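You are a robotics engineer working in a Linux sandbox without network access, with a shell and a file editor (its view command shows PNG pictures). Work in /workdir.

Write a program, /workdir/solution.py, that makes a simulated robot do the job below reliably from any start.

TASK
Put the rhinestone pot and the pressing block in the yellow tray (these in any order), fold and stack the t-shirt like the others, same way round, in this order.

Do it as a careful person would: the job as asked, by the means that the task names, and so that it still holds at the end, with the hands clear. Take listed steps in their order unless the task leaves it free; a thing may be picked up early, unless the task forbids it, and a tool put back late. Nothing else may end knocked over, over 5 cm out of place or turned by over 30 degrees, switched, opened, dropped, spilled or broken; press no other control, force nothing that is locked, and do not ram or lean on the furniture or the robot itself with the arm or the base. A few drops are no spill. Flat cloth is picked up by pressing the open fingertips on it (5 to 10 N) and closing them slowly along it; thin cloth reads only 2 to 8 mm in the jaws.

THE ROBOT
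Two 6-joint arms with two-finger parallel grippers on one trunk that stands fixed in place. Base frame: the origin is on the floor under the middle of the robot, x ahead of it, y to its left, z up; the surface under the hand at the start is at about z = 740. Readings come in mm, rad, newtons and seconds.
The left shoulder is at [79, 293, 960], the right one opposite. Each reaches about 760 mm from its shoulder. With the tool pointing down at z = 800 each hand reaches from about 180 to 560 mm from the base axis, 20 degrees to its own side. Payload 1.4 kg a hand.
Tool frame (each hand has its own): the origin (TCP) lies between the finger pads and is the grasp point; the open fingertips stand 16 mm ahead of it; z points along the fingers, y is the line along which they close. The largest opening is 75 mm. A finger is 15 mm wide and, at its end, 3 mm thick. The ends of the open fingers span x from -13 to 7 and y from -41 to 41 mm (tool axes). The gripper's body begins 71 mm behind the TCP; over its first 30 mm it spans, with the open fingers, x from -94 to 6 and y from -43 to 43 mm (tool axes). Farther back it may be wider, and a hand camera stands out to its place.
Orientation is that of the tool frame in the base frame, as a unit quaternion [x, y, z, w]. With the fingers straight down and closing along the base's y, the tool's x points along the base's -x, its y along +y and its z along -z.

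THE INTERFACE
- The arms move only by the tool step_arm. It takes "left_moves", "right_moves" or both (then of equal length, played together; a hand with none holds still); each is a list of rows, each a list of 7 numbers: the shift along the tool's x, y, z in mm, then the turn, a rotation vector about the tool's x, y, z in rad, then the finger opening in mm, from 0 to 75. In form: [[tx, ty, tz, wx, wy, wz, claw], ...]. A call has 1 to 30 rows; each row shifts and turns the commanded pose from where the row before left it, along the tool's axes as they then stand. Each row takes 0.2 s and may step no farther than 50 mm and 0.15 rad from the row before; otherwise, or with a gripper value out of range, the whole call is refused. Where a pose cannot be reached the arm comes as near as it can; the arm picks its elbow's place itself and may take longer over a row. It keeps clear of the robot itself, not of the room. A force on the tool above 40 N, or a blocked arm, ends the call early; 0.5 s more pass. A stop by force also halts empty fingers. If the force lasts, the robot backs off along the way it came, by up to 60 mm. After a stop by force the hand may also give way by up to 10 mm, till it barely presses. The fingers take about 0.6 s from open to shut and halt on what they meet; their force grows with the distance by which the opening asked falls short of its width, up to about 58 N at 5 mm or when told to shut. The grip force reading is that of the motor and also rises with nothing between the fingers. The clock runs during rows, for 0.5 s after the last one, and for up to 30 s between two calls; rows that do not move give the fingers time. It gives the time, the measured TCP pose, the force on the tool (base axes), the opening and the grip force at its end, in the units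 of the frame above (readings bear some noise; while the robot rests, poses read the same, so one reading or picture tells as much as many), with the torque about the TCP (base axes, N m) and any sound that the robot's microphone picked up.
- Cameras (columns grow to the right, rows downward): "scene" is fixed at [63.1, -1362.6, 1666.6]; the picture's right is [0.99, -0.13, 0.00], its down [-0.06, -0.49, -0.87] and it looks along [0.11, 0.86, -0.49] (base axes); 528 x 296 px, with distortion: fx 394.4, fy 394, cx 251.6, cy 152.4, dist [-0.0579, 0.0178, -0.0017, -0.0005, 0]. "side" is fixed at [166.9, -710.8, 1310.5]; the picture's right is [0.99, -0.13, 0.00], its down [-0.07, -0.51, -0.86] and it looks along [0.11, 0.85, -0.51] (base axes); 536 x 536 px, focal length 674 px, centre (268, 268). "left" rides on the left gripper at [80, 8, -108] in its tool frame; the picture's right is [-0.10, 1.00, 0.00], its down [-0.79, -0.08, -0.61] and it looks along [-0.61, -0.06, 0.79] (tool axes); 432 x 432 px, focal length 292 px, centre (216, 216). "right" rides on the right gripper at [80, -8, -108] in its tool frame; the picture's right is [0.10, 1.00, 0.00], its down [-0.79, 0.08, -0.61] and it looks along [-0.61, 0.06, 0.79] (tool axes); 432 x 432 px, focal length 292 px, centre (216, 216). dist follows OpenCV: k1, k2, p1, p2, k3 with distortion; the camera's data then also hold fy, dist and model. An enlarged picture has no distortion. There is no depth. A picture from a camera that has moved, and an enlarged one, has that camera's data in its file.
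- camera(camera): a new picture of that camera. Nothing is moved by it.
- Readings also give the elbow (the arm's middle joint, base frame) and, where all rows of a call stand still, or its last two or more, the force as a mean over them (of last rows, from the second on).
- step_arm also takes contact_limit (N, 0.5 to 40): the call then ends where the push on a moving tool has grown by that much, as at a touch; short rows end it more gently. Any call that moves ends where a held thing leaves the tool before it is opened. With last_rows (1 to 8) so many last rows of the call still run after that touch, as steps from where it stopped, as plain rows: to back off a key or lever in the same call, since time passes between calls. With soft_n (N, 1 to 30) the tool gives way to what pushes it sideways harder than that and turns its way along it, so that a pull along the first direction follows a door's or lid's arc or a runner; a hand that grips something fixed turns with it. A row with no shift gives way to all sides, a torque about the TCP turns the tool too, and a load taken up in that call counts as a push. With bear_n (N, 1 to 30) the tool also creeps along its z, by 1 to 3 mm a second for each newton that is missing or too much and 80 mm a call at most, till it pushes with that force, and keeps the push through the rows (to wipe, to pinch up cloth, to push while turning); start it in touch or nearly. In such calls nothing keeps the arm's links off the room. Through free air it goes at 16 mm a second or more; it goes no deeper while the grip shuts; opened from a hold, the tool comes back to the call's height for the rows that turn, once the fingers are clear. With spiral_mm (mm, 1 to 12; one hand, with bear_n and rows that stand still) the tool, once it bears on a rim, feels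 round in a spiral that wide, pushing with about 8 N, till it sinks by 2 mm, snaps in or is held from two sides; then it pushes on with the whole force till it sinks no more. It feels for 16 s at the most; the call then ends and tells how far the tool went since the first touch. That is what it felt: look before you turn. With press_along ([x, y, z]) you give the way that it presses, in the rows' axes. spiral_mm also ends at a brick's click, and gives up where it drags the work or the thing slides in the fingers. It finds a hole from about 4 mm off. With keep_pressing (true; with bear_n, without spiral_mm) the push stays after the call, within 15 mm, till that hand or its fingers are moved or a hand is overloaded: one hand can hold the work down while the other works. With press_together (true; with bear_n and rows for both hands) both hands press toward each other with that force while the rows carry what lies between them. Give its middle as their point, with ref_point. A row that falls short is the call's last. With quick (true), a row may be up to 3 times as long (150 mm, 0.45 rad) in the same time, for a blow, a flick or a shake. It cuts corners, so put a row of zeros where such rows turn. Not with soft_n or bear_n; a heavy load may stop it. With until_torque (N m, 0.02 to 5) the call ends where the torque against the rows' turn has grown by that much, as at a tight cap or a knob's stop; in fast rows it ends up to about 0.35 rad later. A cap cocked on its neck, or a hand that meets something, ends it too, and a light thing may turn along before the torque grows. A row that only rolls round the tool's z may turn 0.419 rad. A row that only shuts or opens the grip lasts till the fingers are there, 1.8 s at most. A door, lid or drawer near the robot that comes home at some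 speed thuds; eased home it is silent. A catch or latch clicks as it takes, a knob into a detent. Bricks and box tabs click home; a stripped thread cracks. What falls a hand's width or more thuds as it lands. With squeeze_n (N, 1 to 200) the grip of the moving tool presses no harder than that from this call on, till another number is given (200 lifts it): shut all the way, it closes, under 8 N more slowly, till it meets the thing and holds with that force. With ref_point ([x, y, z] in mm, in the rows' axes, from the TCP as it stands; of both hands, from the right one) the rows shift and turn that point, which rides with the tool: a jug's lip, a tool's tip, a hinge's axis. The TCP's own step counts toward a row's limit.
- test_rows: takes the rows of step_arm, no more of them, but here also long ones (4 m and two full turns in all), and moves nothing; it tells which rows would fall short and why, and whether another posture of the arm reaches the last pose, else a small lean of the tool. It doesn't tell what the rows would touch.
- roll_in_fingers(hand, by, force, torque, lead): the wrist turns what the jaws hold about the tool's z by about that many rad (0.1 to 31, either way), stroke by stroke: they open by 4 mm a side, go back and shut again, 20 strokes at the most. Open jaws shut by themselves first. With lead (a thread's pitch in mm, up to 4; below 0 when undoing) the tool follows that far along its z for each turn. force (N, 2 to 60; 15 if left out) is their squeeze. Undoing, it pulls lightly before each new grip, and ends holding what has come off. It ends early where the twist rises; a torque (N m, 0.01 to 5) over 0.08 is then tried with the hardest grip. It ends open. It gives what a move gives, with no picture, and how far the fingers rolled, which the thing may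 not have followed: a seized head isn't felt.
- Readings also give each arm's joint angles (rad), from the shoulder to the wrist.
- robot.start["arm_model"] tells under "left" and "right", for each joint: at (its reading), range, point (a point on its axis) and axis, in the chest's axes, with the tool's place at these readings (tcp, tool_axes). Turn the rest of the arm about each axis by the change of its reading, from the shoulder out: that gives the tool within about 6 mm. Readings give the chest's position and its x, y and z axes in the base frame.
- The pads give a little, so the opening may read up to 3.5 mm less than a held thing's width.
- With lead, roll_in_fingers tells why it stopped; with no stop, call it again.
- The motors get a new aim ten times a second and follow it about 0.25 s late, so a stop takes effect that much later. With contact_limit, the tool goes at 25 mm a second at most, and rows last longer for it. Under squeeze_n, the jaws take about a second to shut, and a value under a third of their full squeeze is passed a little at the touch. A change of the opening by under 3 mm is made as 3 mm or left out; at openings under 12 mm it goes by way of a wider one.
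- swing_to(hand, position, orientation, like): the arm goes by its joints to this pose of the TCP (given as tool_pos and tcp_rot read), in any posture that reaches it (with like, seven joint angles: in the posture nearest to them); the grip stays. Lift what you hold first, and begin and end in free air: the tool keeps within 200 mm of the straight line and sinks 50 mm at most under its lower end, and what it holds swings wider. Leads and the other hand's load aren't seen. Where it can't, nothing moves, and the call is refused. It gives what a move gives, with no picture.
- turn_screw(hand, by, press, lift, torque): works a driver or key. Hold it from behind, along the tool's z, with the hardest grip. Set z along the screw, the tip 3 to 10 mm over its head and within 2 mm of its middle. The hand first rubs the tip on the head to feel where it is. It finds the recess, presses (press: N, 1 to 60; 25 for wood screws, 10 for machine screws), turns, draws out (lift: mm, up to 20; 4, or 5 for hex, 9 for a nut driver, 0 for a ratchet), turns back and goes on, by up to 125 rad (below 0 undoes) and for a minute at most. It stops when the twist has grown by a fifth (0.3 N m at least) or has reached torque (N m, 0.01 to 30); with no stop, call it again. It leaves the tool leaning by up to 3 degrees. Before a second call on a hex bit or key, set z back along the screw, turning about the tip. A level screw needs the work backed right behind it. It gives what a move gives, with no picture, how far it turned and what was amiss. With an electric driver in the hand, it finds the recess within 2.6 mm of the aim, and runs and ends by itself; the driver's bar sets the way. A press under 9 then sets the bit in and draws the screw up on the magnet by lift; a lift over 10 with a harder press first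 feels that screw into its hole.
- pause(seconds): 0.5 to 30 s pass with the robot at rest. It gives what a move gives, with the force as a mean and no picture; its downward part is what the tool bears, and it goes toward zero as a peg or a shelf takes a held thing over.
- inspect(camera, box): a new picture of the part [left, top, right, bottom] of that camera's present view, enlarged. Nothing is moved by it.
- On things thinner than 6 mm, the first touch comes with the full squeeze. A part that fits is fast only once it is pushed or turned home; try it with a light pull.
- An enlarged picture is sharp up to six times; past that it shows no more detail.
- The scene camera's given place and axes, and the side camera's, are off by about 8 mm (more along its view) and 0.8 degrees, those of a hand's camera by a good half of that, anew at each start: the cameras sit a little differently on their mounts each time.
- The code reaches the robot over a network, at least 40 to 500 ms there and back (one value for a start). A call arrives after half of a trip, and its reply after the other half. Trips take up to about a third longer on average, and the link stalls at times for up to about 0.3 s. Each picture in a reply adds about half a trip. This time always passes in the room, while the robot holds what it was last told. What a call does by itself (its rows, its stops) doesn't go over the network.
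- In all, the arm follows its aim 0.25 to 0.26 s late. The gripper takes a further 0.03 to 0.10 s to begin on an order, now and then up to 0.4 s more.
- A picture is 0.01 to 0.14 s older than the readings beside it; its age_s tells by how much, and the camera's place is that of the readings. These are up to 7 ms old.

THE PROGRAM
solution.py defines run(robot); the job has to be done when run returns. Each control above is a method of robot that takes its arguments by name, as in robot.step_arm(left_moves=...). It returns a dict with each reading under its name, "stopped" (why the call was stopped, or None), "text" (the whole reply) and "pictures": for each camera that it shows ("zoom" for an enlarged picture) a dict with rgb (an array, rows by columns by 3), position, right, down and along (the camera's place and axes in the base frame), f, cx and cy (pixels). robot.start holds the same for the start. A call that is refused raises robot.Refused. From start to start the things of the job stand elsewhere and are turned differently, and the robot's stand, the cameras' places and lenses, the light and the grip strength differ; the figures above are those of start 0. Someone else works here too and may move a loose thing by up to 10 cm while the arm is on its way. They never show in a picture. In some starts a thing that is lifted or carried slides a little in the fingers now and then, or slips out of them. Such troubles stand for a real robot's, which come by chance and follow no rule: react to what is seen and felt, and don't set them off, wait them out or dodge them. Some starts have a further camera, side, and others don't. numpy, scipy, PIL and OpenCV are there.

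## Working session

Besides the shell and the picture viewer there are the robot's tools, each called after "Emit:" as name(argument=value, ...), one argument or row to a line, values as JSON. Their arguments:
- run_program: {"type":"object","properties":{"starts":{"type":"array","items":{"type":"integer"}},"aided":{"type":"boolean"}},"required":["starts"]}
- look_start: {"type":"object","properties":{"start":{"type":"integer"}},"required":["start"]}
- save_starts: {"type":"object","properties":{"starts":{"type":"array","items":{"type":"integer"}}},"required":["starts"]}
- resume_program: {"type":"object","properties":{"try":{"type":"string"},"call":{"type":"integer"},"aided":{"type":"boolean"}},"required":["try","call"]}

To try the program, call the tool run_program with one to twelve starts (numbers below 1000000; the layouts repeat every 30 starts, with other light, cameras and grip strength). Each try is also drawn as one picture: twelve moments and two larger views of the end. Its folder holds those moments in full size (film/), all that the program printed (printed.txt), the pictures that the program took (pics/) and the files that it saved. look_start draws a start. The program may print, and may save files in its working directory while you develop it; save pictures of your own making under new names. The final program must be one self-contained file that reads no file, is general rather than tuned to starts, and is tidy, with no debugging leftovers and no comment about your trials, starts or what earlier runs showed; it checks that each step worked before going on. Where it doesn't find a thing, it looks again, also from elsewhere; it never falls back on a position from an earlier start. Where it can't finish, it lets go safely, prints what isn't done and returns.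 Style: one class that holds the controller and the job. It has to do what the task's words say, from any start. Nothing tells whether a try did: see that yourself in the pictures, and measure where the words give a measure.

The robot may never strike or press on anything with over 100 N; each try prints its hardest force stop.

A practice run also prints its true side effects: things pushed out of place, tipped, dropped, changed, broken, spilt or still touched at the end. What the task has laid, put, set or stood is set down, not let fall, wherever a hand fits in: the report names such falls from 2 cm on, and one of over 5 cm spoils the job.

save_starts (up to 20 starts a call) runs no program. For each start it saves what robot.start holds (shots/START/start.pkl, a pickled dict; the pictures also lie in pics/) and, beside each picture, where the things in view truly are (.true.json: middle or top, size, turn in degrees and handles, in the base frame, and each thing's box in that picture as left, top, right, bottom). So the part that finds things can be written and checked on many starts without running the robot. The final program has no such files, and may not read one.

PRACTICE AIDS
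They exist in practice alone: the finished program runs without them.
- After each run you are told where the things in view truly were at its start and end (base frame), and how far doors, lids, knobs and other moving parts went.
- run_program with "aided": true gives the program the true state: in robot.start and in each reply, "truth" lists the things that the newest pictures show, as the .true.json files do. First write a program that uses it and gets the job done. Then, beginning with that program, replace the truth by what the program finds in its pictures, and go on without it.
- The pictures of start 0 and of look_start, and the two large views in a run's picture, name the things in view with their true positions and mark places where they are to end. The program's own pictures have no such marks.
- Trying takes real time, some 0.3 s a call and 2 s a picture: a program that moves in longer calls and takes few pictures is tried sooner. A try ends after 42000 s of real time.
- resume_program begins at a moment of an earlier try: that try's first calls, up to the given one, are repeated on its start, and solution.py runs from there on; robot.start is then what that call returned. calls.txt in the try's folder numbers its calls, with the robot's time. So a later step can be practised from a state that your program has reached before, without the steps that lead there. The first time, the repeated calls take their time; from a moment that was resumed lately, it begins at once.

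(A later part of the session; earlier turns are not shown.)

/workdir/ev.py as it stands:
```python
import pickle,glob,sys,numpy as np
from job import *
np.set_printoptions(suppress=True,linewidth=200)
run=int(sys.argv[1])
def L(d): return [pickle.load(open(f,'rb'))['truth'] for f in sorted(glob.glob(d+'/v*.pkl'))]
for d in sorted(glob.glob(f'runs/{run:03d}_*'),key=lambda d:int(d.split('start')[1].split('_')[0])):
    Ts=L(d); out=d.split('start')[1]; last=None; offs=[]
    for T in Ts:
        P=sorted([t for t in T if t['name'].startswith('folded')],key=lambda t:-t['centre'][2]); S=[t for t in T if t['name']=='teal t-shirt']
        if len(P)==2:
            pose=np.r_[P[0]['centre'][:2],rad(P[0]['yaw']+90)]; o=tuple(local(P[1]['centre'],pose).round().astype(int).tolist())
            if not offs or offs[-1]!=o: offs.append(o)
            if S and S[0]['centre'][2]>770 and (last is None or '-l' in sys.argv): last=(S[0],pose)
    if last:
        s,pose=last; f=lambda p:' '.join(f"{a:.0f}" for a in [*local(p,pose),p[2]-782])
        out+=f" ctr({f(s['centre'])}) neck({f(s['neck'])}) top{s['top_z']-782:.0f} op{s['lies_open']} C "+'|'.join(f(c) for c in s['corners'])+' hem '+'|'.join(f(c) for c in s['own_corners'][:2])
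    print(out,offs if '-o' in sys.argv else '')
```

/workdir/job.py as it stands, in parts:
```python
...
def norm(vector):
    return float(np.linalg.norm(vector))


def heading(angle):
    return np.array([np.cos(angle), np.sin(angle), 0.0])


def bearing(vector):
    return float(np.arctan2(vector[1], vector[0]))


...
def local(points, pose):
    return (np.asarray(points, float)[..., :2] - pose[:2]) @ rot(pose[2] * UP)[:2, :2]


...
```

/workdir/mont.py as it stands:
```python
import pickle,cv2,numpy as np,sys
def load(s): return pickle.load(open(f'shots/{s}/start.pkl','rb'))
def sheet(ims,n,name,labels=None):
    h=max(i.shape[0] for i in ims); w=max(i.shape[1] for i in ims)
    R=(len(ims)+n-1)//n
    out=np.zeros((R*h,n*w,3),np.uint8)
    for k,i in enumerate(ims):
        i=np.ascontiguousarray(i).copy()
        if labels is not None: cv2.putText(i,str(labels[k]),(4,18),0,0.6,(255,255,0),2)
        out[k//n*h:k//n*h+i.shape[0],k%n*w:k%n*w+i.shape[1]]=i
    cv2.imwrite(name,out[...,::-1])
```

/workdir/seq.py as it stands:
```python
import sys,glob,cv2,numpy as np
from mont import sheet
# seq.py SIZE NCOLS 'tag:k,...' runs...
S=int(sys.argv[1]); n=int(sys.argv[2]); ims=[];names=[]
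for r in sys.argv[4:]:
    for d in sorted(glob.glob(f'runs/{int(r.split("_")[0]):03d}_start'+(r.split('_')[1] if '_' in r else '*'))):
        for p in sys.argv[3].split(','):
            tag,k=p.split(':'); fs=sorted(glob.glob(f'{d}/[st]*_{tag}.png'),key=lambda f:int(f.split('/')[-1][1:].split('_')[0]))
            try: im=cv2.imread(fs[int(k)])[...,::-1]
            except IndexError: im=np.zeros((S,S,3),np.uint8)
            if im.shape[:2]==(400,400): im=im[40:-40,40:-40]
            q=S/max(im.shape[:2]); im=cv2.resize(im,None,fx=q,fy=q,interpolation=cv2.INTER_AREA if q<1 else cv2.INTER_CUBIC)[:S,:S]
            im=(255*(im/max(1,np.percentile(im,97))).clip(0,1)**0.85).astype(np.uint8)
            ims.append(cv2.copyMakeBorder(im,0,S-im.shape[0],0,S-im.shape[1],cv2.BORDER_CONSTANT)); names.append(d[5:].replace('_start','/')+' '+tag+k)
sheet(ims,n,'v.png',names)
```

Emit:
run_program(
  starts=[62,66,67,71,72,75,76,78,85,89,63,86],
  aided=true,
)

```text
start 62: the program ran to its end; ended at 432 s after 214 calls; force stops 0; side effects: none; picture: runs/022_start62/film.png
truly, at the start (base frame, mm): rhinestone pot middle [457.0, 309.0, 756.0], turned -174.0 degrees; yellow tray top [587.0, 218.0, 744.0], turned -90.0 degrees; pressing block middle [384.0, 151.0, 753.0], turned 147.0 degrees; teal t-shirt middle [543.0, -120.0, 742.0], its own corners (two of the hem, then the upper outer ends) [[312.0, -287.0, 742.0], [312.0, 46.0, 742.0], [658.0, 132.0, 743.0], [658.0, -372.0, 743.0]], the middle of its top edge [746.0, -120.0, 742.0], 100% lying open; yellow tray middle [587.0, 218.0, 752.0], turned -90.0 degrees
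truly, at the end (base frame, mm): rhinestone pot middle [633.0, 228.0, 760.0], turned -173.0 degrees; yellow tray top [587.0, 218.0, 744.0], turned -90.0 degrees; pressing block middle [564.0, 215.0, 757.0], turned 180.0 degrees; teal t-shirt middle [476.0, -515.0, 801.0], its own corners (two of the hem, then the upper outer ends) [[561.0, -489.0, 787.0], [517.0, -591.0, 788.0], [523.0, -525.0, 794.0], [520.0, -527.0, 785.0]], the middle of its top edge [590.0, -528.0, 785.0], 27% lying open; folded teal t-shirt middle [495.0, -523.0, 771.0], turned -98.0 degrees; folded teal t-shirt middle [505.0, -531.0, 750.0], turned -99.0 degrees; yellow tray middle [587.0, 218.0, 752.0], turned -90.0 degrees

start 66: the program ran to its end; ended at 458 s after 214 calls; force stops 0; side effects: none; picture: runs/022_start66/film.png
truly, at the start (base frame, mm): rhinestone pot middle [507.0, 419.0, 756.0], turned -152.0 degrees; yellow tray top [587.0, 268.0, 744.0], turned -90.0 degrees; pressing block middle [425.0, 195.0, 753.0], turned -82.0 degrees; teal t-shirt middle [543.0, -70.0, 742.0], its own corners (two of the hem, then the upper outer ends) [[312.0, -237.0, 742.0], [312.0, 96.0, 742.0], [658.0, 182.0, 743.0], [658.0, -322.0, 743.0]], the middle of its top edge [746.0, -70.0, 742.0], 100% lying open; yellow tray middle [587.0, 268.0, 752.0], turned -90.0 degrees
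truly, at the end (base frame, mm): rhinestone pot middle [633.0, 267.0, 760.0], turned -151.0 degrees; yellow tray top [587.0, 268.0, 744.0], turned -90.0 degrees; pressing block middle [559.0, 265.0, 757.0], turned -2.0 degrees; teal t-shirt middle [442.0, -467.0, 796.0], its own corners (two of the hem, then the upper outer ends) [[506.0, -405.0, 788.0], [538.0, -496.0, 783.0], [486.0, -419.0, 806.0], [492.0, -510.0, 792.0]], the middle of its top edge [561.0, -464.0, 783.0], 28% lying open; folded teal t-shirt middle [461.0, -460.0, 771.0], turned -79.0 degrees; folded teal t-shirt middle [473.0, -453.0, 750.0], turned -80.0 degrees; yellow tray middle [587.0, 268.0, 752.0], turned -90.0 degrees

start 67: the program ran to its end; ended at 484 s after 225 calls; force stops 0; side effects: none; picture: runs/022_start67/film.png
truly, at the start (base frame, mm): rhinestone pot middle [365.0, 263.0, 756.0], turned 100.0 degrees; yellow tray top [587.0, 168.0, 744.0], turned -90.0 degrees; pressing block middle [417.0, 172.0, 753.0], turned 12.0 degrees; teal t-shirt middle [543.0, -170.0, 742.0], its own corners (two of the hem, then the upper outer ends) [[312.0, -337.0, 742.0], [312.0, -4.0, 742.0], [658.0, 82.0, 743.0], [658.0, -422.0, 743.0]], the middle of its top edge [746.0, -170.0, 742.0], 100% lying open; yellow tray middle [587.0, 168.0, 752.0], turned -90.0 degrees
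truly, at the end (base frame, mm): rhinestone pot middle [629.0, 173.0, 760.0], turned 100.0 degrees; yellow tray top [587.0, 168.0, 744.0], turned -90.0 degrees; pressing block middle [559.0, 166.0, 757.0], turned 0.0 degrees; teal t-shirt middle [468.0, -587.0, 797.0], its own corners (two of the hem, then the upper outer ends) [[504.0, -514.0, 784.0], [558.0, -606.0, 789.0], [522.0, -539.0, 785.0], [507.0, -618.0, 801.0]], the middle of its top edge [578.0, -524.0, 783.0], 29% lying open; folded teal t-shirt middle [484.0, -574.0, 771.0], turned -63.0 degrees; folded teal t-shirt middle [494.0, -573.0, 750.0], turned -64.0 degrees; yellow tray middle [587.0, 168.0, 752.0], turned -90.0 degrees

start 71: the program ran to its end; ended at 464 s after 211 calls; force stops 0; side effects: none; picture: runs/022_start71/film.png
truly, at the start (base frame, mm): rhinestone pot middle [362.0, 352.0, 756.0], turned 91.0 degrees; yellow tray top [522.0, 317.0, 744.0], turned -93.0 degrees; pressing block middle [364.0, 262.0, 753.0], turned -109.0 degrees; teal t-shirt middle [543.0, -70.0, 742.0], its own corners (two of the hem, then the upper outer ends) [[312.0, -237.0, 742.0], [312.0, 96.0, 742.0], [658.0, 182.0, 743.0], [658.0, -322.0, 743.0]], the middle of its top edge [746.0, -70.0, 742.0], 100% lying open; yellow tray middle [522.0, 317.0, 752.0], turned -93.0 degrees
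truly, at the end (base frame, mm): rhinestone pot middle [571.0, 321.0, 760.0], turned 90.0 degrees; yellow tray top [522.0, 317.0, 744.0], turned -93.0 degrees; pressing block middle [492.0, 324.0, 757.0], turned 176.0 degrees; teal t-shirt middle [470.0, -445.0, 794.0], its own corners (two of the hem, then the upper outer ends) [[557.0, -369.0, 785.0], [560.0, -494.0, 792.0], [537.0, -431.0, 795.0], [513.0, -502.0, 795.0]], the middle of its top edge [585.0, -455.0, 783.0], 29% lying open; folded teal t-shirt middle [473.0, -437.0, 771.0], turned -84.0 degrees; folded teal t-shirt middle [486.0, -432.0, 750.0], turned -85.0 degrees; yellow tray middle [522.0, 317.0, 752.0], turned -93.0 degrees

start 72: the program ran to its end; ended at 470 s after 215 calls; force stops 0; side effects: none; picture: runs/022_start72/film.png
truly, at the start (base frame, mm): rhinestone pot middle [432.0, 197.0, 756.0], turned 164.0 degrees; yellow tray top [587.0, 168.0, 744.0], turned -90.0 degrees; pressing block middle [398.0, 93.0, 753.0], turned 53.0 degrees; teal t-shirt middle [543.0, -170.0, 742.0], its own corners (two of the hem, then the upper outer ends) [[312.0, -337.0, 742.0], [312.0, -4.0, 742.0], [658.0, 82.0, 743.0], [658.0, -422.0, 743.0]], the middle of its top edge [746.0, -170.0, 742.0], 100% lying open; yellow tray middle [587.0, 168.0, 752.0], turned -90.0 degrees; folded teal t-shirt middle [460.0, -515.0, 771.0], turned -94.0 degrees; folded teal t-shirt middle [469.0, -527.0, 750.0], turned -97.0 degrees
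truly, at the end (base frame, mm): rhinestone pot middle [640.0, 167.0, 760.0], turned 163.0 degrees; yellow tray top [587.0, 168.0, 744.0], turned -90.0 degrees; pressing block middle [556.0, 161.0, 757.0], turned -1.0 degrees; teal t-shirt middle [421.0, -504.0, 797.0], its own corners (two of the hem, then the upper outer ends) [[504.0, -460.0, 789.0], [496.0, -561.0, 784.0], [463.0, -454.0, 795.0], [455.0, -551.0, 800.0]], the middle of its top edge [518.0, -546.0, 783.0], 25% lying open; folded teal t-shirt middle [463.0, -510.0, 771.0], turned -95.0 degrees; folded teal t-shirt middle [472.0, -516.0, 750.0], turned -96.0 degrees; yellow tray middle [587.0, 168.0, 752.0], turned -90.0 degrees

start 75: the program ran to its end; ended at 534 s after 235 calls; force stops 0; side effects: none; picture: runs/022_start75/film.png
truly, at the start (base frame, mm): rhinestone pot middle [402.0, 287.0, 756.0], turned 21.0 degrees; yellow tray top [587.0, 218.0, 744.0], turned -90.0 degrees; pressing block middle [359.0, 146.0, 753.0], turned 17.0 degrees; teal t-shirt middle [543.0, -120.0, 742.0], its own corners (two of the hem, then the upper outer ends) [[312.0, -287.0, 742.0], [312.0, 46.0, 742.0], [658.0, 132.0, 743.0], [658.0, -372.0, 743.0]], the middle of its top edge [746.0, -120.0, 742.0], 100% lying open; yellow tray middle [587.0, 218.0, 752.0], turned -90.0 degrees
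truly, at the end (base frame, mm): rhinestone pot middle [636.0, 222.0, 760.0], turned 22.0 degrees; yellow tray top [587.0, 218.0, 744.0], turned -90.0 degrees; pressing block middle [562.0, 217.0, 757.0], turned -1.0 degrees; teal t-shirt middle [481.0, -495.0, 795.0], its own corners (two of the hem, then the upper outer ends) [[559.0, -436.0, 786.0], [550.0, -576.0, 788.0], [556.0, -498.0, 782.0], [527.0, -539.0, 789.0]], the middle of its top edge [602.0, -495.0, 783.0], 31% lying open; folded teal t-shirt middle [496.0, -496.0, 771.0], turned -95.0 degrees; folded teal t-shirt middle [504.0, -498.0, 750.0], turned -94.0 degrees; yellow tray middle [587.0, 218.0, 752.0], turned -90.0 degrees

start 76: the program ran to its end; ended at 493 s after 216 calls; force stops 0; side effects: none; picture: runs/022_start76/film.png
truly, at the start (base frame, mm): rhinestone pot middle [349.0, 362.0, 756.0], turned 116.0 degrees; yellow tray top [587.0, 268.0, 744.0], turned -90.0 degrees; pressing block middle [416.0, 182.0, 753.0], turned -94.0 degrees; teal t-shirt middle [543.0, -70.0, 742.0], its own corners (two of the hem, then the upper outer ends) [[312.0, -237.0, 742.0], [312.0, 96.0, 742.0], [658.0, 182.0, 743.0], [658.0, -322.0, 743.0]], the middle of its top edge [746.0, -70.0, 742.0], 100% lying open; yellow tray middle [587.0, 268.0, 752.0], turned -90.0 degrees
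truly, at the end (base frame, mm): rhinestone pot middle [629.0, 272.0, 760.0], turned 117.0 degrees; yellow tray top [587.0, 268.0, 744.0], turned -90.0 degrees; pressing block middle [553.0, 267.0, 757.0], turned 180.0 degrees; teal t-shirt middle [488.0, -468.0, 797.0], its own corners (two of the hem, then the upper outer ends) [[571.0, -431.0, 787.0], [569.0, -534.0, 792.0], [548.0, -442.0, 810.0], [511.0, -494.0, 794.0]], the middle of its top edge [600.0, -516.0, 783.0], 28% lying open; folded teal t-shirt middle [518.0, -468.0, 771.0], turned -96.0 degrees; folded teal t-shirt middle [528.0, -476.0, 750.0], turned -98.0 degrees; yellow tray middle [587.0, 268.0, 752.0], turned -90.0 degrees

start 78: the program ran to its end; ended at 465 s after 220 calls; force stops 0; side effects: none; picture: runs/022_start78/film.png
truly, at the start (base frame, mm): rhinestone pot middle [348.0, 248.0, 756.0], turned 24.0 degrees; yellow tray top [535.0, 196.0, 744.0], turned -119.0 degrees; pressing block middle [374.0, 100.0, 753.0], turned -93.0 degrees; teal t-shirt middle [543.0, -170.0, 742.0], its own corners (two of the hem, then the upper outer ends) [[312.0, -337.0, 742.0], [312.0, -4.0, 742.0], [658.0, 82.0, 743.0], [658.0, -422.0, 743.0]], the middle of its top edge [746.0, -170.0, 742.0], 100% lying open; yellow tray middle [535.0, 196.0, 752.0], turned -119.0 degrees
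truly, at the end (base frame, mm): rhinestone pot middle [585.0, 180.0, 760.0], turned 28.0 degrees; yellow tray top [535.0, 196.0, 744.0], turned -119.0 degrees; pressing block middle [509.0, 213.0, 757.0], turned -28.0 degrees; teal t-shirt middle [460.0, -557.0, 793.0], its own corners (two of the hem, then the upper outer ends) [[529.0, -463.0, 755.0], [510.0, -640.0, 788.0], [525.0, -556.0, 783.0], [548.0, -489.0, 783.0]], the middle of its top edge [573.0, -616.0, 772.0], 33% lying open; folded teal t-shirt middle [454.0, -557.0, 771.0], turned -94.0 degrees; folded teal t-shirt middle [464.0, -560.0, 750.0], turned -94.0 degrees; yellow tray middle [535.0, 196.0, 752.0], turned -119.0 degrees
Not done: folding and stacking the t-shirt (the t-shirt hangs over the edge of the pile).

start 85: the program ran to its end; ended at 499 s after 216 calls; force stops 0; side effects: none; picture: runs/022_start85/film.png
truly, at the start (base frame, mm): rhinestone pot middle [448.0, 155.0, 756.0], turned 12.0 degrees; yellow tray top [587.0, 168.0, 744.0], turned -90.0 degrees; pressing block middle [350.0, 262.0, 753.0], turned -175.0 degrees; teal t-shirt middle [543.0, -170.0, 742.0], its own corners (two of the hem, then the upper outer ends) [[312.0, -337.0, 742.0], [312.0, -4.0, 742.0], [658.0, 82.0, 743.0], [658.0, -422.0, 743.0]], the middle of its top edge [746.0, -170.0, 742.0], 100% lying open; yellow tray middle [587.0, 168.0, 752.0], turned -90.0 degrees
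truly, at the end (base frame, mm): rhinestone pot middle [637.0, 170.0, 760.0], turned 10.0 degrees; yellow tray top [587.0, 168.0, 744.0], turned -90.0 degrees; pressing block middle [565.0, 169.0, 757.0], turned -179.0 degrees; teal t-shirt middle [443.0, -510.0, 798.0], its own corners (two of the hem, then the upper outer ends) [[527.0, -456.0, 791.0], [507.0, -576.0, 790.0], [520.0, -475.0, 802.0], [494.0, -534.0, 785.0]], the middle of its top edge [569.0, -534.0, 783.0], 29% lying open; folded teal t-shirt middle [456.0, -511.0, 771.0], turned -93.0 degrees; folded teal t-shirt middle [466.0, -514.0, 750.0], turned -93.0 degrees; yellow tray middle [587.0, 168.0, 752.0], turned -90.0 degrees

start 89: the program ran to its end; ended at 513 s after 215 calls; force stops 0; side effects: none; picture: runs/022_start89/film.png
truly, at the start (base frame, mm): rhinestone pot middle [546.0, 283.0, 756.0], turned -20.0 degrees; yellow tray top [587.0, 168.0, 744.0], turned -90.0 degrees; pressing block middle [375.0, 134.0, 753.0], turned -12.0 degrees; teal t-shirt middle [543.0, -170.0, 742.0], its own corners (two of the hem, then the upper outer ends) [[312.0, -337.0, 742.0], [312.0, -4.0, 742.0], [658.0, 82.0, 743.0], [658.0, -422.0, 743.0]], the middle of its top edge [746.0, -170.0, 742.0], 100% lying open; yellow tray middle [587.0, 168.0, 752.0], turned -90.0 degrees
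truly, at the end (base frame, mm): rhinestone pot middle [642.0, 174.0, 760.0], turned -20.0 degrees; yellow tray top [587.0, 168.0, 744.0], turned -90.0 degrees; pressing block middle [558.0, 168.0, 757.0], turned -1.0 degrees; teal t-shirt middle [444.0, -541.0, 797.0], its own corners (two of the hem, then the upper outer ends) [[528.0, -467.0, 791.0], [500.0, -583.0, 783.0], [509.0, -500.0, 793.0], [488.0, -582.0, 788.0]], the middle of its top edge [568.0, -564.0, 783.0], 29% lying open; folded teal t-shirt middle [456.0, -541.0, 771.0], turned -89.0 degrees; folded teal t-shirt middle [468.0, -542.0, 750.0], turned -91.0 degrees; yellow tray middle [587.0, 168.0, 752.0], turned -90.0 degrees

start 63: the program ran to its end; ended at 512 s after 221 calls; force stops 0; side effects: none; picture: runs/022_start63/film.png
truly, at the start (base frame, mm): rhinestone pot middle [350.0, 287.0, 756.0], turned -122.0 degrees; yellow tray top [487.0, 318.0, 744.0], turned -90.0 degrees; pressing block middle [293.0, 425.0, 753.0], turned -49.0 degrees; teal t-shirt middle [443.0, -20.0, 742.0], its own corners (two of the hem, then the upper outer ends) [[212.0, -187.0, 742.0], [212.0, 146.0, 742.0], [558.0, 232.0, 743.0], [558.0, -272.0, 743.0]], the middle of its top edge [646.0, -20.0, 742.0], 100% lying open; yellow tray middle [487.0, 318.0, 752.0], turned -90.0 degrees
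truly, at the end (base frame, mm): rhinestone pot middle [534.0, 320.0, 760.0], turned -120.0 degrees; yellow tray top [487.0, 318.0, 744.0], turned -90.0 degrees; pressing block middle [459.0, 324.0, 757.0], turned -1.0 degrees; teal t-shirt middle [470.0, -404.0, 797.0], its own corners (two of the hem, then the upper outer ends) [[605.0, -381.0, 787.0], [593.0, -506.0, 788.0], [476.0, -329.0, 802.0], [479.0, -446.0, 791.0]], the middle of its top edge [545.0, -413.0, 797.0], 27% lying open; yellow tray middle [487.0, 318.0, 752.0], turned -90.0 degrees; folded teal t-shirt middle [507.0, -406.0, 771.0], turned -97.0 degrees; folded teal t-shirt middle [516.0, -414.0, 750.0], turned -99.0 degrees

start 86: the program ran to its end; ended at 489 s after 232 calls; force stops 0; side effects: none; picture: runs/022_start86/film.png
truly, at the start (base frame, mm): rhinestone pot middle [394.0, 427.0, 756.0], turned 132.0 degrees; yellow tray top [537.0, 318.0, 744.0], turned -90.0 degrees; pressing block middle [300.0, 198.0, 753.0], turned -113.0 degrees; teal t-shirt middle [493.0, -20.0, 742.0], its own corners (two of the hem, then the upper outer ends) [[262.0, -187.0, 742.0], [262.0, 146.0, 742.0], [608.0, 232.0, 743.0], [608.0, -272.0, 743.0]], the middle of its top edge [696.0, -20.0, 742.0], 100% lying open; yellow tray middle [537.0, 318.0, 752.0], turned -90.0 degrees
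truly, at the end (base frame, mm): rhinestone pot middle [588.0, 323.0, 760.0], turned 161.0 degrees; yellow tray top [537.0, 318.0, 744.0], turned -90.0 degrees; pressing block middle [502.0, 322.0, 757.0], turned 179.0 degrees; teal t-shirt middle [384.0, -428.0, 795.0], its own corners (two of the hem, then the upper outer ends) [[439.0, -387.0, 786.0], [447.0, -487.0, 786.0], [458.0, -377.0, 788.0], [438.0, -459.0, 786.0]], the middle of its top edge [517.0, -420.0, 783.0], 30% lying open; folded teal t-shirt middle [406.0, -424.0, 771.0], turned -83.0 degrees; folded teal t-shirt middle [420.0, -418.0, 750.0], turned -84.0 degrees; yellow tray middle [537.0, 318.0, 752.0], turned -90.0 degrees
```

```bash
cd /workdir; python ev.py 22; for s in 62 63 66 67 71 72 75 76 78 85 86 89; do echo $s $(head -1 runs/022_start$s/log.txt | sed "s/.*'sweep'/sw/; s/array//") $(grep -hE "^   (strip|MISSED|REFOLD|TROUBLE|FAULT|beyond)" runs/022_start$s/log.txt | sed 's/strip \[[^]]*\]//' | cut -c1-70); done; python st.py 22 250 8 'scan:-1,pack:0,lay:0,stack:0'
```

```text
62 ctr(-19 5 19) neck(95 8 3) top46 op0.26 C 93 96 3|-105 80 19|-112 -79 17|69 -86 5 hem 62 42 5|31 -65 6 
63 ctr(-36 -1 15) neck(39 -2 15) top43 op0.27 C 80 78 13|-115 65 5|-123 -75 22|92 -107 5 hem 95 36 5|98 -88 6 
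66 ctr(-20 -3 14) neck(97 -24 1) top36 op0.28 C 95 78 8|-114 83 17|-117 -83 18|89 -102 5 hem 56 45 7|69 -50 1 
67 ctr(-21 -4 15) neck(106 1 1) top37 op0.29 C 97 82 2|-119 72 18|-109 -78 35|99 -90 4 hem 44 44 3|51 -62 7 
71 ctr(-5 -8 12) neck(108 -29 1) top34 op0.3 C 111 70 8|-106 79 15|-107 -79 24|86 -117 -7 hem 89 59 3|80 -66 10 
72 ctr(-42 2 16) neck(58 -32 1) top38 op0.25 C 74 74 3|-133 73 18|-137 -72 26|57 -98 5 hem 36 53 7|38 -48 3 
75 ctr(-15 1 13) neck(105 14 1) top32 op0.31 C 91 104 5|-124 77 10|-107 -81 19|95 -108 2 hem 57 73 4|62 -73 6 
76 ctr(-29 -2 15) neck(87 -37 1) top38 op0.28 C 92 71 12|-110 87 21|-131 -80 23|93 -93 -1 hem 49 44 5|59 -59 11 
78 ctr(5 1 11) neck(122 -50 -9) top35 op0.33 C 111 115 -7|-85 77 6|-107 -76 20|96 -120 -11 hem 68 98 -27|61 -78 6 
85 ctr(-13 -0 16) neck(113 -18 1) top38 op0.3 C 110 84 4|-109 80 17|-119 -73 25|93 -96 -9 hem 68 58 9|54 -63 9 
86 ctr(-23 -1 13) neck(111 -9 1) top40 op0.3 C 100 91 5|-116 77 17|-118 -78 6|93 -110 3 hem 38 33 4|33 -67 4 
89 ctr(-12 1 15) neck(111 -25 1) top42 op0.29 C 119 66 6|-104 74 14|-120 -65 22|92 -103 4 hem 73 72 9|44 -42 1 
62 sw: 5, 'crease': ([95., 88.])} P 0 426 [[91.0, 89.0], [-92.0, -89.0]] beyond [-6. -2. 1.]
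63 sw: 9, 'crease': ([88., 88.])} P 0 424 [[83.0, 86.0], [-83.0, -86.0]] 427 [[83.0, 87.0], [-83.0, -87.0]] beyond [-13. 4. 11.]
66 sw: 9, 'crease': ([95., 88.])} P 1 427 [[91.0, 83.0], [-91.0, -83.0]] beyond [-5. 1. 6.]
67 sw: 13, 'crease': ([95., 88.])} P 0 426 [[89.0, 76.0], [-88.0, -77.0]] beyond [-4. 10. 14.]
71 sw: 5, 'crease': ([95., 88.])} P 1 424 [[88.0, 78.0], [-88.0, -78.0]] beyond [-6. 3. 8.]
72 sw: 9, 'crease': ([95., 88.])} P 0 419 [[86.0, 77.0], [-85.0, -79.0]] beyond [-8. -1. 4.]
75 sw: 13, 'crease': ([95., 88.])} P 1 TROUBLE ['stopped in row 7 (left hand): the held thing left the too 426 [[88.0, 84.0], [-88.0, -84.0]] beyond [-5. 5. 15.]
76 sw: 5, 'crease': ([88., 88.])} P 0 418 [[84.0, 89.0], [-83.0, -90.0]] beyond [-5. 1. 8.]
78 sw: 9, 'crease': ([88., 88.])} P 1 430 [[84.0, 78.0], [-85.0, -78.0]] beyond [-5. 15. 27.]
85 sw: 13, 'crease': ([88., 88.])} P 0 427 [[85.0, 87.0], [-85.0, -87.0]] beyond [-6. 2. 8.]
86 sw: 13, 'crease': ([88., 88.])} P 1 429 [[85.0, 84.0], [-85.0, -84.0]] beyond [-4. 7. 8.]
89 sw: 5, 'crease': ([88., 88.])} P 1 417 [[81.0, 78.0], [-84.0, -75.0]] beyond [-7. 1. 7.]
```

View /workdir/v.png

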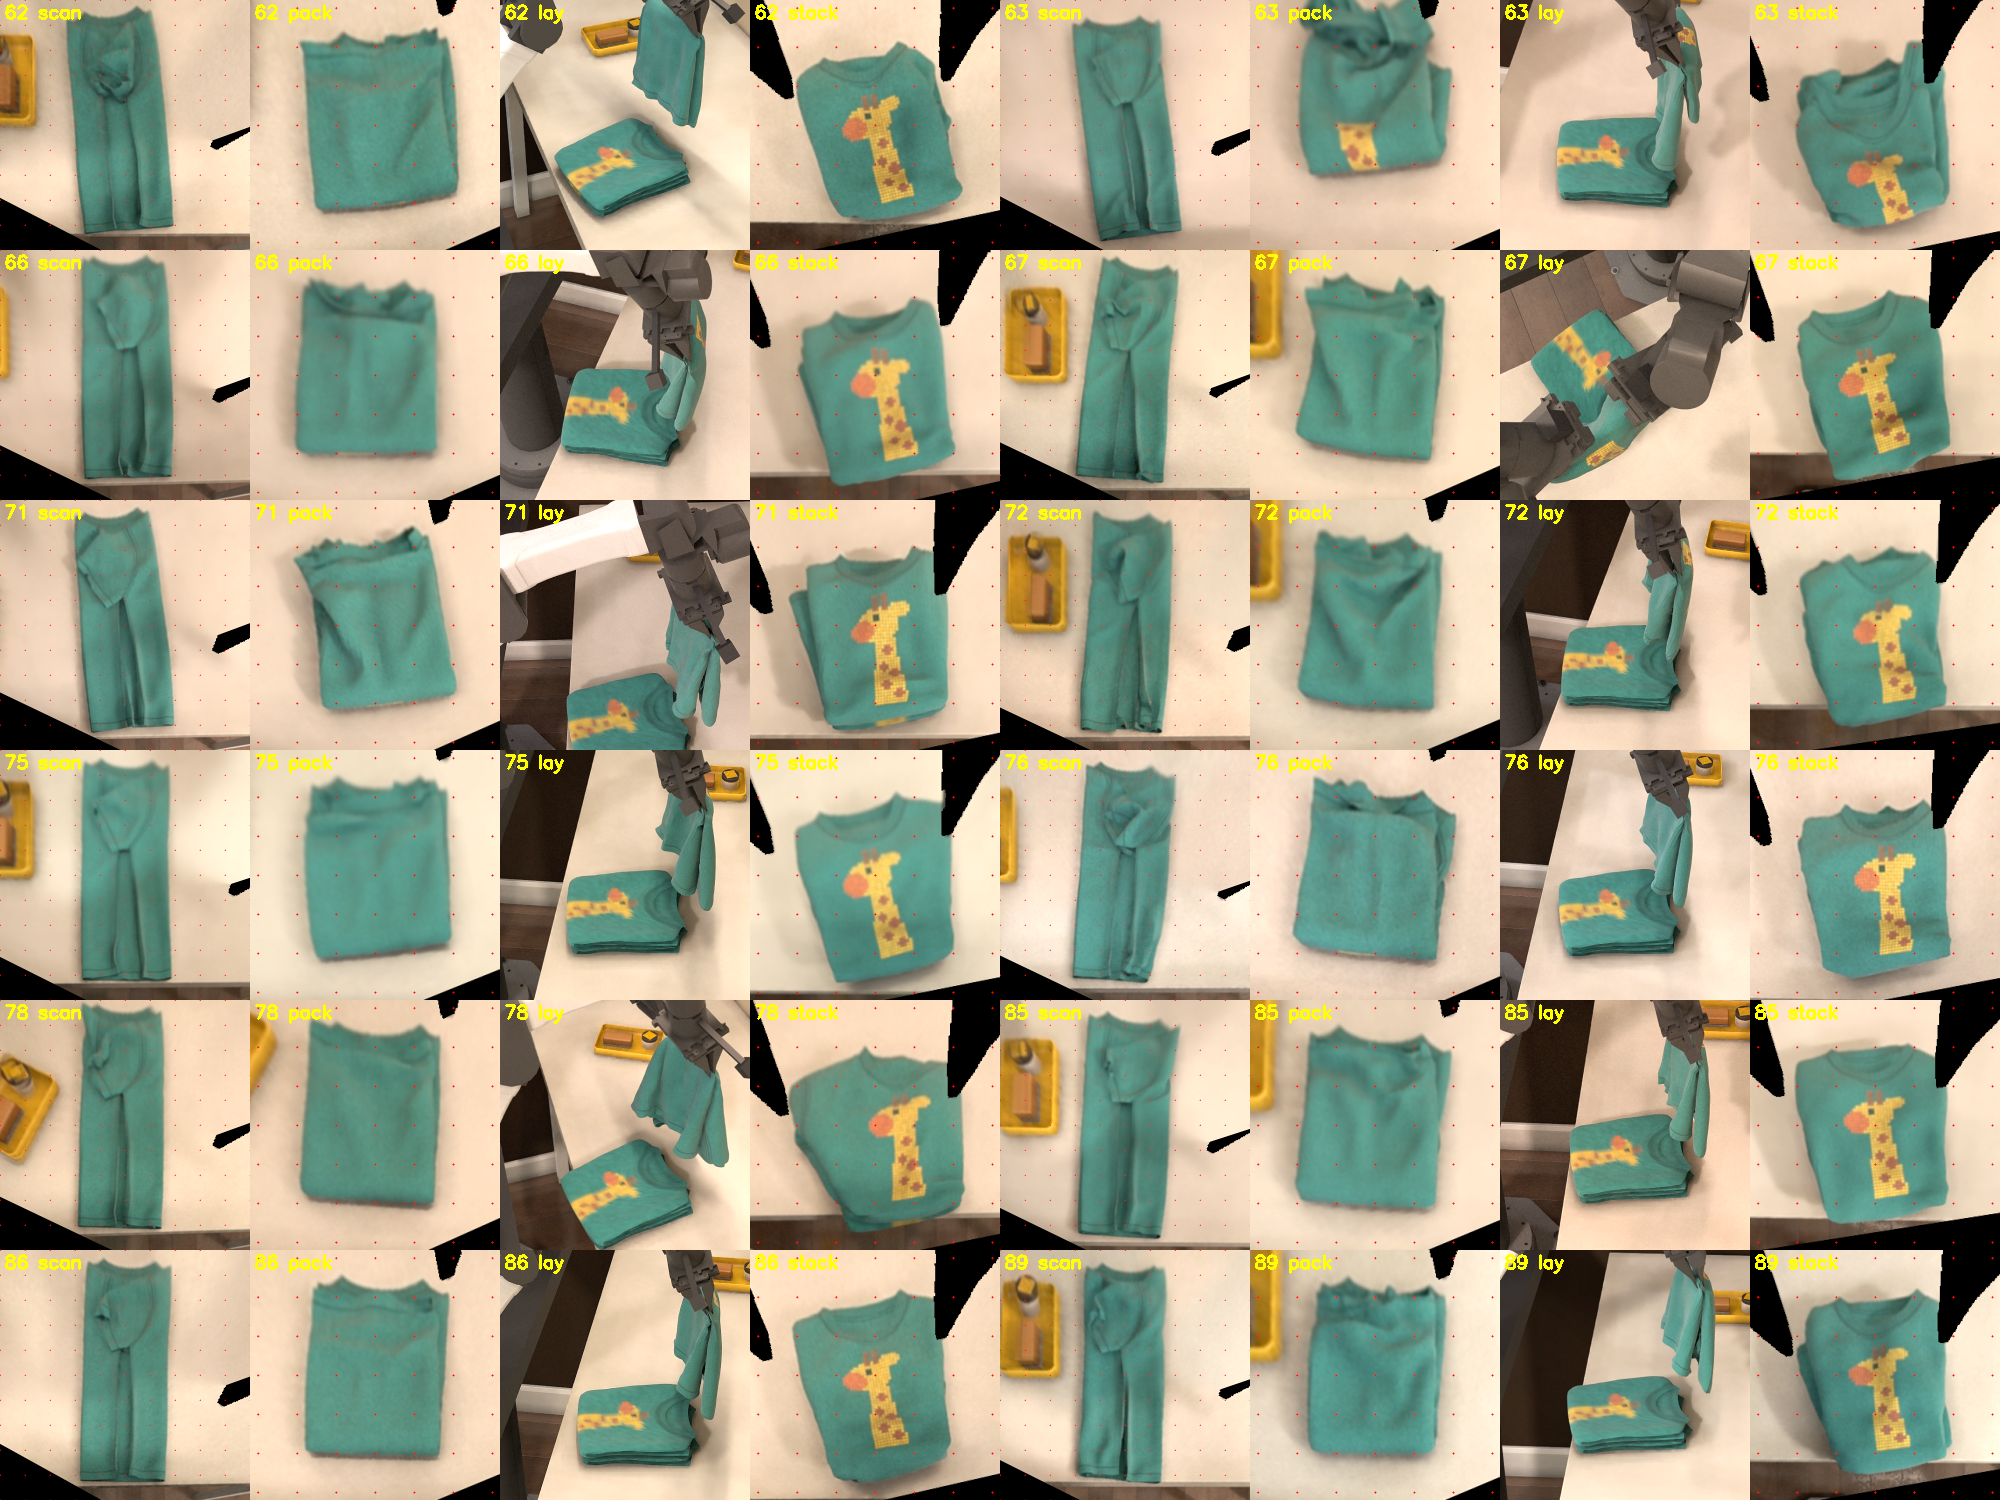

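```bash
cd /workdir && cat > c6.py <<'E'
import glob,pickle,sys,re,numpy as np
from job import *
run=int(sys.argv[1])
def shirt(d,tag,k):
    f=sorted(glob.glob(d+f'/t*_{tag}.png'),key=lambda f:int(f.split('/t')[1].split('_')[0]))[k]; i=int(f.split('/t')[1].split('_')[0])
    return [t for t in pickle.load(open(glob.glob(f'{d}/v{i-1:02d}_*')[0],'rb'))['truth'] if t['name']=='teal t-shirt'][0]
def frame(t):
    c=np.array(t['corners']); n=np.array(t['neck']); o=np.argsort(np.linalg.norm(c-n,axis=1)); far=c[o[2:]]; m=far.mean(0)
    e=far[0]-far[1]; a=bearing(e)+np.pi/2
    if heading(a)@(n-m)<0: a+=np.pi
    p=np.r_[m[:2],a]; sh=local(c[o[:2]],p); sh=sh[np.argsort(-sh[:,1])]
    return 'w%d neck %d,%d sh %d,%d %d,%d'%(norm(e),*local(n,p),*sh.ravel())
for d in sorted(glob.glob(f'runs/{run:03d}_*'),key=lambda d:int(d.split('start')[1])):
    try:
        L=open(d+'/log.txt').read(); W=re.findall(r'WHERE hands (.*)',L)
        w=[np.array(re.findall(r'-?\d+',x),int).reshape(-1,3) for x in W]
        h=w[1]; mid=(h[0]+h[1])/2
        print(d.split('start')[1],'strip',frame(shirt(d,'scan',-1)),'| pack',frame(shirt(d,'pack',-1)),'| hang0 v%d'%(w[0][2]-(w[0][0]+w[0][1])/2)[1],'hang dz%d mid%d neck'%(h[0,2]-h[1,2],mid[1]),(h[2]-mid).round().astype(int),'hem',(h[3:5]-mid)[:,1].round(),'slv',(h[5:7]-mid)[:,1].round(),'neck v',[x[2,1] for x in w[2:]],'u',[x[2,0] for x in w[2:]])
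    except Exception as e: print(d,e)
E
python c6.py 22 | sed 's/np.int64//g; s/[()]//g'
```

```text
62 strip w172 neck 423,3 sh 410,89 424,-78 | pack w175 neck 203,-20 sh 206,60 195,-100 | hang0 v23 hang dz0 mid9 neck [  30    2 -211] hem [ 32. -60.] slv [ -4. -18.] neck v [15, 10, 8, 8, 5] u [111, 107, 106, 99, 97]
63 strip w158 neck 429,4 sh 428,85 410,-93 | pack w166 neck 140,-19 sh 241,11 188,-101 | hang0 v-8 hang dz6 mid26 neck [  36   -6 -139] hem [ 25. -72.] slv [ 44. -58.] neck v [10, 27, -1, -4, -1] u [132, 111, 46, 41, 39]
66 strip w173 neck 427,12 sh 425,83 423,-78 | pack w175 neck 209,10 sh 208,81 202,-80 | hang0 v-26 hang dz-4 mid19 neck [   6  -26 -207] hem [ 14. -54.] slv [ 22. -68.] neck v [-25, -14, -16, -24, -28] u [133, 121, 122, 113, 99]
67 strip w171 neck 423,-9 sh 428,62 420,-81 | pack w165 neck 210,3 sh 210,75 211,-68 | hang0 v-1 hang dz7 mid12 neck [  16    1 -204] hem [ 37. -66.] slv [  9. -61.] neck v [14, -5, -4, 0, 1] u [117, 115, 120, 114, 107]
71 strip w163 neck 426,12 sh 423,83 425,-66 | pack w164 neck 207,1 sh 207,73 203,-78 | hang0 v-25 hang dz0 mid18 neck [  26  -20 -212] hem [ 28. -72.] slv [ -6. -80.] neck v [5, -17, -18, -20, -30] u [140, 126, 128, 117, 106]
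72 strip w159 neck 423,16 sh 434,71 417,-84 | pack w166 neck 205,24 sh 216,80 198,-76 | hang0 v-36 hang dz2 mid13 neck [  -1  -26 -200] hem [ 42. -32.] slv [ 46. -44.] neck v [-13, -26, -28, -32, -32] u [104, 69, 63, 58, 58]
75 strip w171 neck 425,4 sh 424,85 421,-77 | pack w164 neck 216,-14 sh 217,67 205,-95 | hang0 v6 hang dz1 mid12 neck [  12    6 -214] hem [ 40. -60.] slv [ -1. -54.] neck v [22, 12, 12, 8, 9] u [135, 121, 122, 116, 107]
76 strip w147 neck 421,3 sh 418,75 406,-96 | pack w175 neck 204,11 sh 203,84 188,-87 | hang0 v-24 hang dz10 mid10 neck [  10  -26 -202] hem [ 36. -47.] slv [ 31. -31.] neck v [-10, -29, -35, -42, -40] u [109, 109, 112, 95, 88]
78 strip w165 neck 424,5 sh 437,60 428,-67 | pack w163 neck 213,3 sh 227,58 210,-74 | hang0 v-41 hang dz2 mid21 neck [   0  -48 -226] hem [ 92. -68.] slv [ 6. 34.] neck v [-27, -43, -46, -47, -49] u [128, 126, 130, 125, 121]
85 strip w161 neck 425,1 sh 424,83 414,-88 | pack w172 neck 210,-4 sh 211,77 196,-95 | hang0 v-22 hang dz-3 mid10 neck [  28  -18 -216] hem [ 35. -58.] slv [ 35. -51.] neck v [-7, -20, -18, -21, -19] u [116, 119, 120, 119, 113]
86 strip w164 neck 428,-1 sh 427,79 424,-84 | pack w166 neck 218,-4 sh 216,77 212,-86 | hang0 v-6 hang dz-3 mid14 neck [  10  -17 -218] hem [ 10. -59.] slv [ 31. -61.] neck v [2, -4, -3, -7, -10] u [134, 126, 128, 118, 110]
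89 strip w159 neck 419,24 sh 411,106 424,-47 | pack w149 neck 212,-5 sh 212,75 210,-78 | hang0 v-18 hang dz1 mid17 neck [  19  -21 -214] hem [ 49. -49.] slv [ 33. -58.] neck v [-9, -17, -20, -17, -24] u [141, 123, 123, 120, 111]
```

```bash
cd /workdir && for s in 62 63 66 67 71 72 75 76 78 85 86 89; do echo $s $(grep -B2 "off middle" runs/022_start$s/log.txt | sed -E 's/.*pinch (.) p\[ *([-0-9]+) +([-0-9]+) +([-0-9]+)\].*w([0-9.]+) g.*/\1 \2,\3,\4 w\5/') $(grep "^   packet" runs/022_start$s/log.txt | tail -1); done; grep -A32 "MARK strip" runs/022_start63/log.txt | grep -E "carry|unroll|pinch . .*g[1-9][0-9]|packet|TRUTH \[" | sed 's/^\[[0-9]*s //' | cut -c1-100; grep -B12 "MARK strip" runs/022_start63/log.txt | grep -E "strip|TRUTH \["; python seq.py 300 6 'grip:0,hang:0,lay:0,lay:2,lay:3,stack:0' 22_78 22_72 22_71
```

```text
62 l 533,98,757 w7.0 r 541,-36,759 w4.8 off middle [22. -0.] packet [559. 33.] 184.0 234 [[92.0, 87.0], [-91.0, -88.0]]
63 l 538,105,755 w2.4 r 558,-20,759 w4.8 off middle [19. -3.] packet [567. 41.] 185.0 257 [[91.0, 80.0], [-87.0, -83.0]]
66 l 544,86,758 w6.8 r 524,-46,761 w6.8 off middle [20. 0.] packet [554. 19.] 174.0 230 [[90.0, 89.0], [-96.0, -83.0]]
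67 l 535,44,762 w8.4 r 526,-73,759 w8.1 off middle [20. 1.] packet [551. -15.] 177.0 235 [[86.0, 77.0], [-87.0, -76.0]]
71 l 527,99,755 w7.2 r 555,-16,766 w5.0 off middle [17. -3.] packet [558. 41.] 189.0 228 [[84.0, 81.0], [-85.0, -81.0]]
72 l 536,44,752 w4.8 r 524,-79,757 w8.5 off middle [21. -1.] packet [551. -20.] 175.0 232 [[85.0, 79.0], [-87.0, -76.0]]
75 l 543,92,757 w5.4 r 544,-30,765 w5.4 off middle [19. -1.] packet [562. 29.] 178.0 234 [[87.0, 86.0], [-89.0, -84.0]]
76 l 535,86,757 w7.8 r 532,-35,758 w8.1 off middle [21. -2.] packet [554. 23.] 180.0 227 [[87.0, 90.0], [-88.0, -89.0]]
78 l 549,50,762 w2.0 r 532,-68,759 w7.2 off middle [18. -0.] packet [559. -12.] 173.0 235 [[81.0, 82.0], [-88.0, -75.0]]
85 l 531,33,758 w5.9 r 522,-84,761 w7.6 off middle [21. 0.] packet [548. -27.] 176.0 232 [[86.0, 91.0], [-87.0, -89.0]]
86 l 533,83,760 w5.2 r 521,-35,760 w5.5 off middle [22. -2.] packet [549. 21.] 177.0 238 [[85.0, 84.0], [-87.0, -82.0]]
89 l 529,37,757 w4.0 r 516,-67,759 w7.0 off middle [21. -2.] packet [544. -19.] 174.0 234 [[79.0, 82.0], [-80.0, -81.0]]
c329.6] pinch l p[260  17 747] err[ 1 -2  3] ypr[ -2  -9 -10] F[-0.8  0.2  7.2] w4.8 g14.0
c329.6] pinch r p[274 -91 745] err[ 1  1 -1] ypr[-10 -21  14] F[ 0.6 -0.5  6.5] w4.4 g17.1
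c331.2] pinch l p[257  19 755] err[-2  0 -2] ypr[ -1 -10  -9] F[-0.9 -0.2 -0.6] w4.4 g12.6
c331.2] pinch r p[271 -91 756] err[-3  1 -3] ypr[-10 -22  14] F[-0.1  0  -0.8] w4.1 g16.3
c336.6] carry l p[289  22 812] err[ 0 -1 -2] ypr[-82   4 -30] F[-0.5  0.3 -1.3] w4.4 g12.0
c336.6] carry r p[299 -88 811] err[-4 -0 -3] ypr[96 -5 30] F[ 0.2  1.4 -0.7] w4.1 g15.4
c339.0] carry l p[257  18 912] err[ 1 -1 -2] ypr[-83   4 -30] F[-0.2  1  -1.2] w4.4 g11.9
c339.0] carry r p[272 -91 912] err[ 2  1 -2] ypr[97 -4 30] F[ 0  -0.3 -1.9] w4.1 g15.3
c341.2] carry l p[393  37 909] err[2 1 0] ypr[-82   5 -30] F[-1.3  0.9 -1.5] w4.4 g12.1
c341.2] carry r p[407 -72 907] err[ 1  3 -2] ypr[97 -4 30] F[-0.5  0.4 -0.3] w4.1 g15.5
c343.1] carry l p[480  47 850] err[-1 -1  1] ypr[-82   5 -30] F[-2.2  1  -1 ] w4.4 g12.1
c343.1] carry r p[495 -63 850] err[-0 -0  1] ypr[97 -3 30] F[-2.9 -0.6 -0.9] w4.1 g15.7
c345.4] carry l p[533  53 770] err[-1 -1  4] ypr[-83   4 -30] F[-2   1.3  0.5] w4.4 g12.3
c345.4] carry r p[545 -54 770] err[-2  2  4] ypr[97 -4 30] F[-3.7 -0.8  0.8] w4.1 g16.0
c346.7] unroll l p[537  51 772] err[ 4 -3  6] ypr[-83   5 -30] F[-0.8  0.1  0.5] w30.3 g0.0
c346.7] unroll r p[547 -55 771] err[-1  2  5] ypr[97 -4 30] F[-2.9 -0.6  0.5] w30.3 g0.0
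c348.8] unroll l p[566  56 775] err[ 2 -2  5] ypr[-83   5 -30] F[-2.8  1.3  0.7] w30.3 g0.1
c348.8] unroll r p[576 -51 774] err[-1  2  4] ypr[96  1 32] F[-2.6 -1  -0.2] w30.3 g0.1
c351.0] unroll l p[590  83 836] err[ 5 -1 12] ypr[-82   8 -31] F[-1.6 -0.1  0.6] w30.3 g0.0
c351.0] unroll r p[601 -73 813] err[ -0  -1 -10] ypr[93  7 33] F[ 0.1  0.1 -1.6] w30.3 g0.1
c352.5] unroll l p[586  83 866] err[ 1 -0 -8] ypr[-81   9 -31] F[ 0.4 -0.4 -0.3] w30.3 g0.1
c352.5] unroll r p[605 -72 870] err[ 4  1 -4] ypr[92 10 34] F[-0.3  0.2 -0.6] w30.3 g0.1
   TRUTH [480.0, -22.0, 747.0] neck [677.0, 1.0, 742.0] top 764.0 open 0.5
   strip [ 2.5306e+02 -3.8040e+01  1.3000e-01] 427 [[83.0, 87.0], [-83.0, -87.0]]
   MARK strip clock 312.1
```

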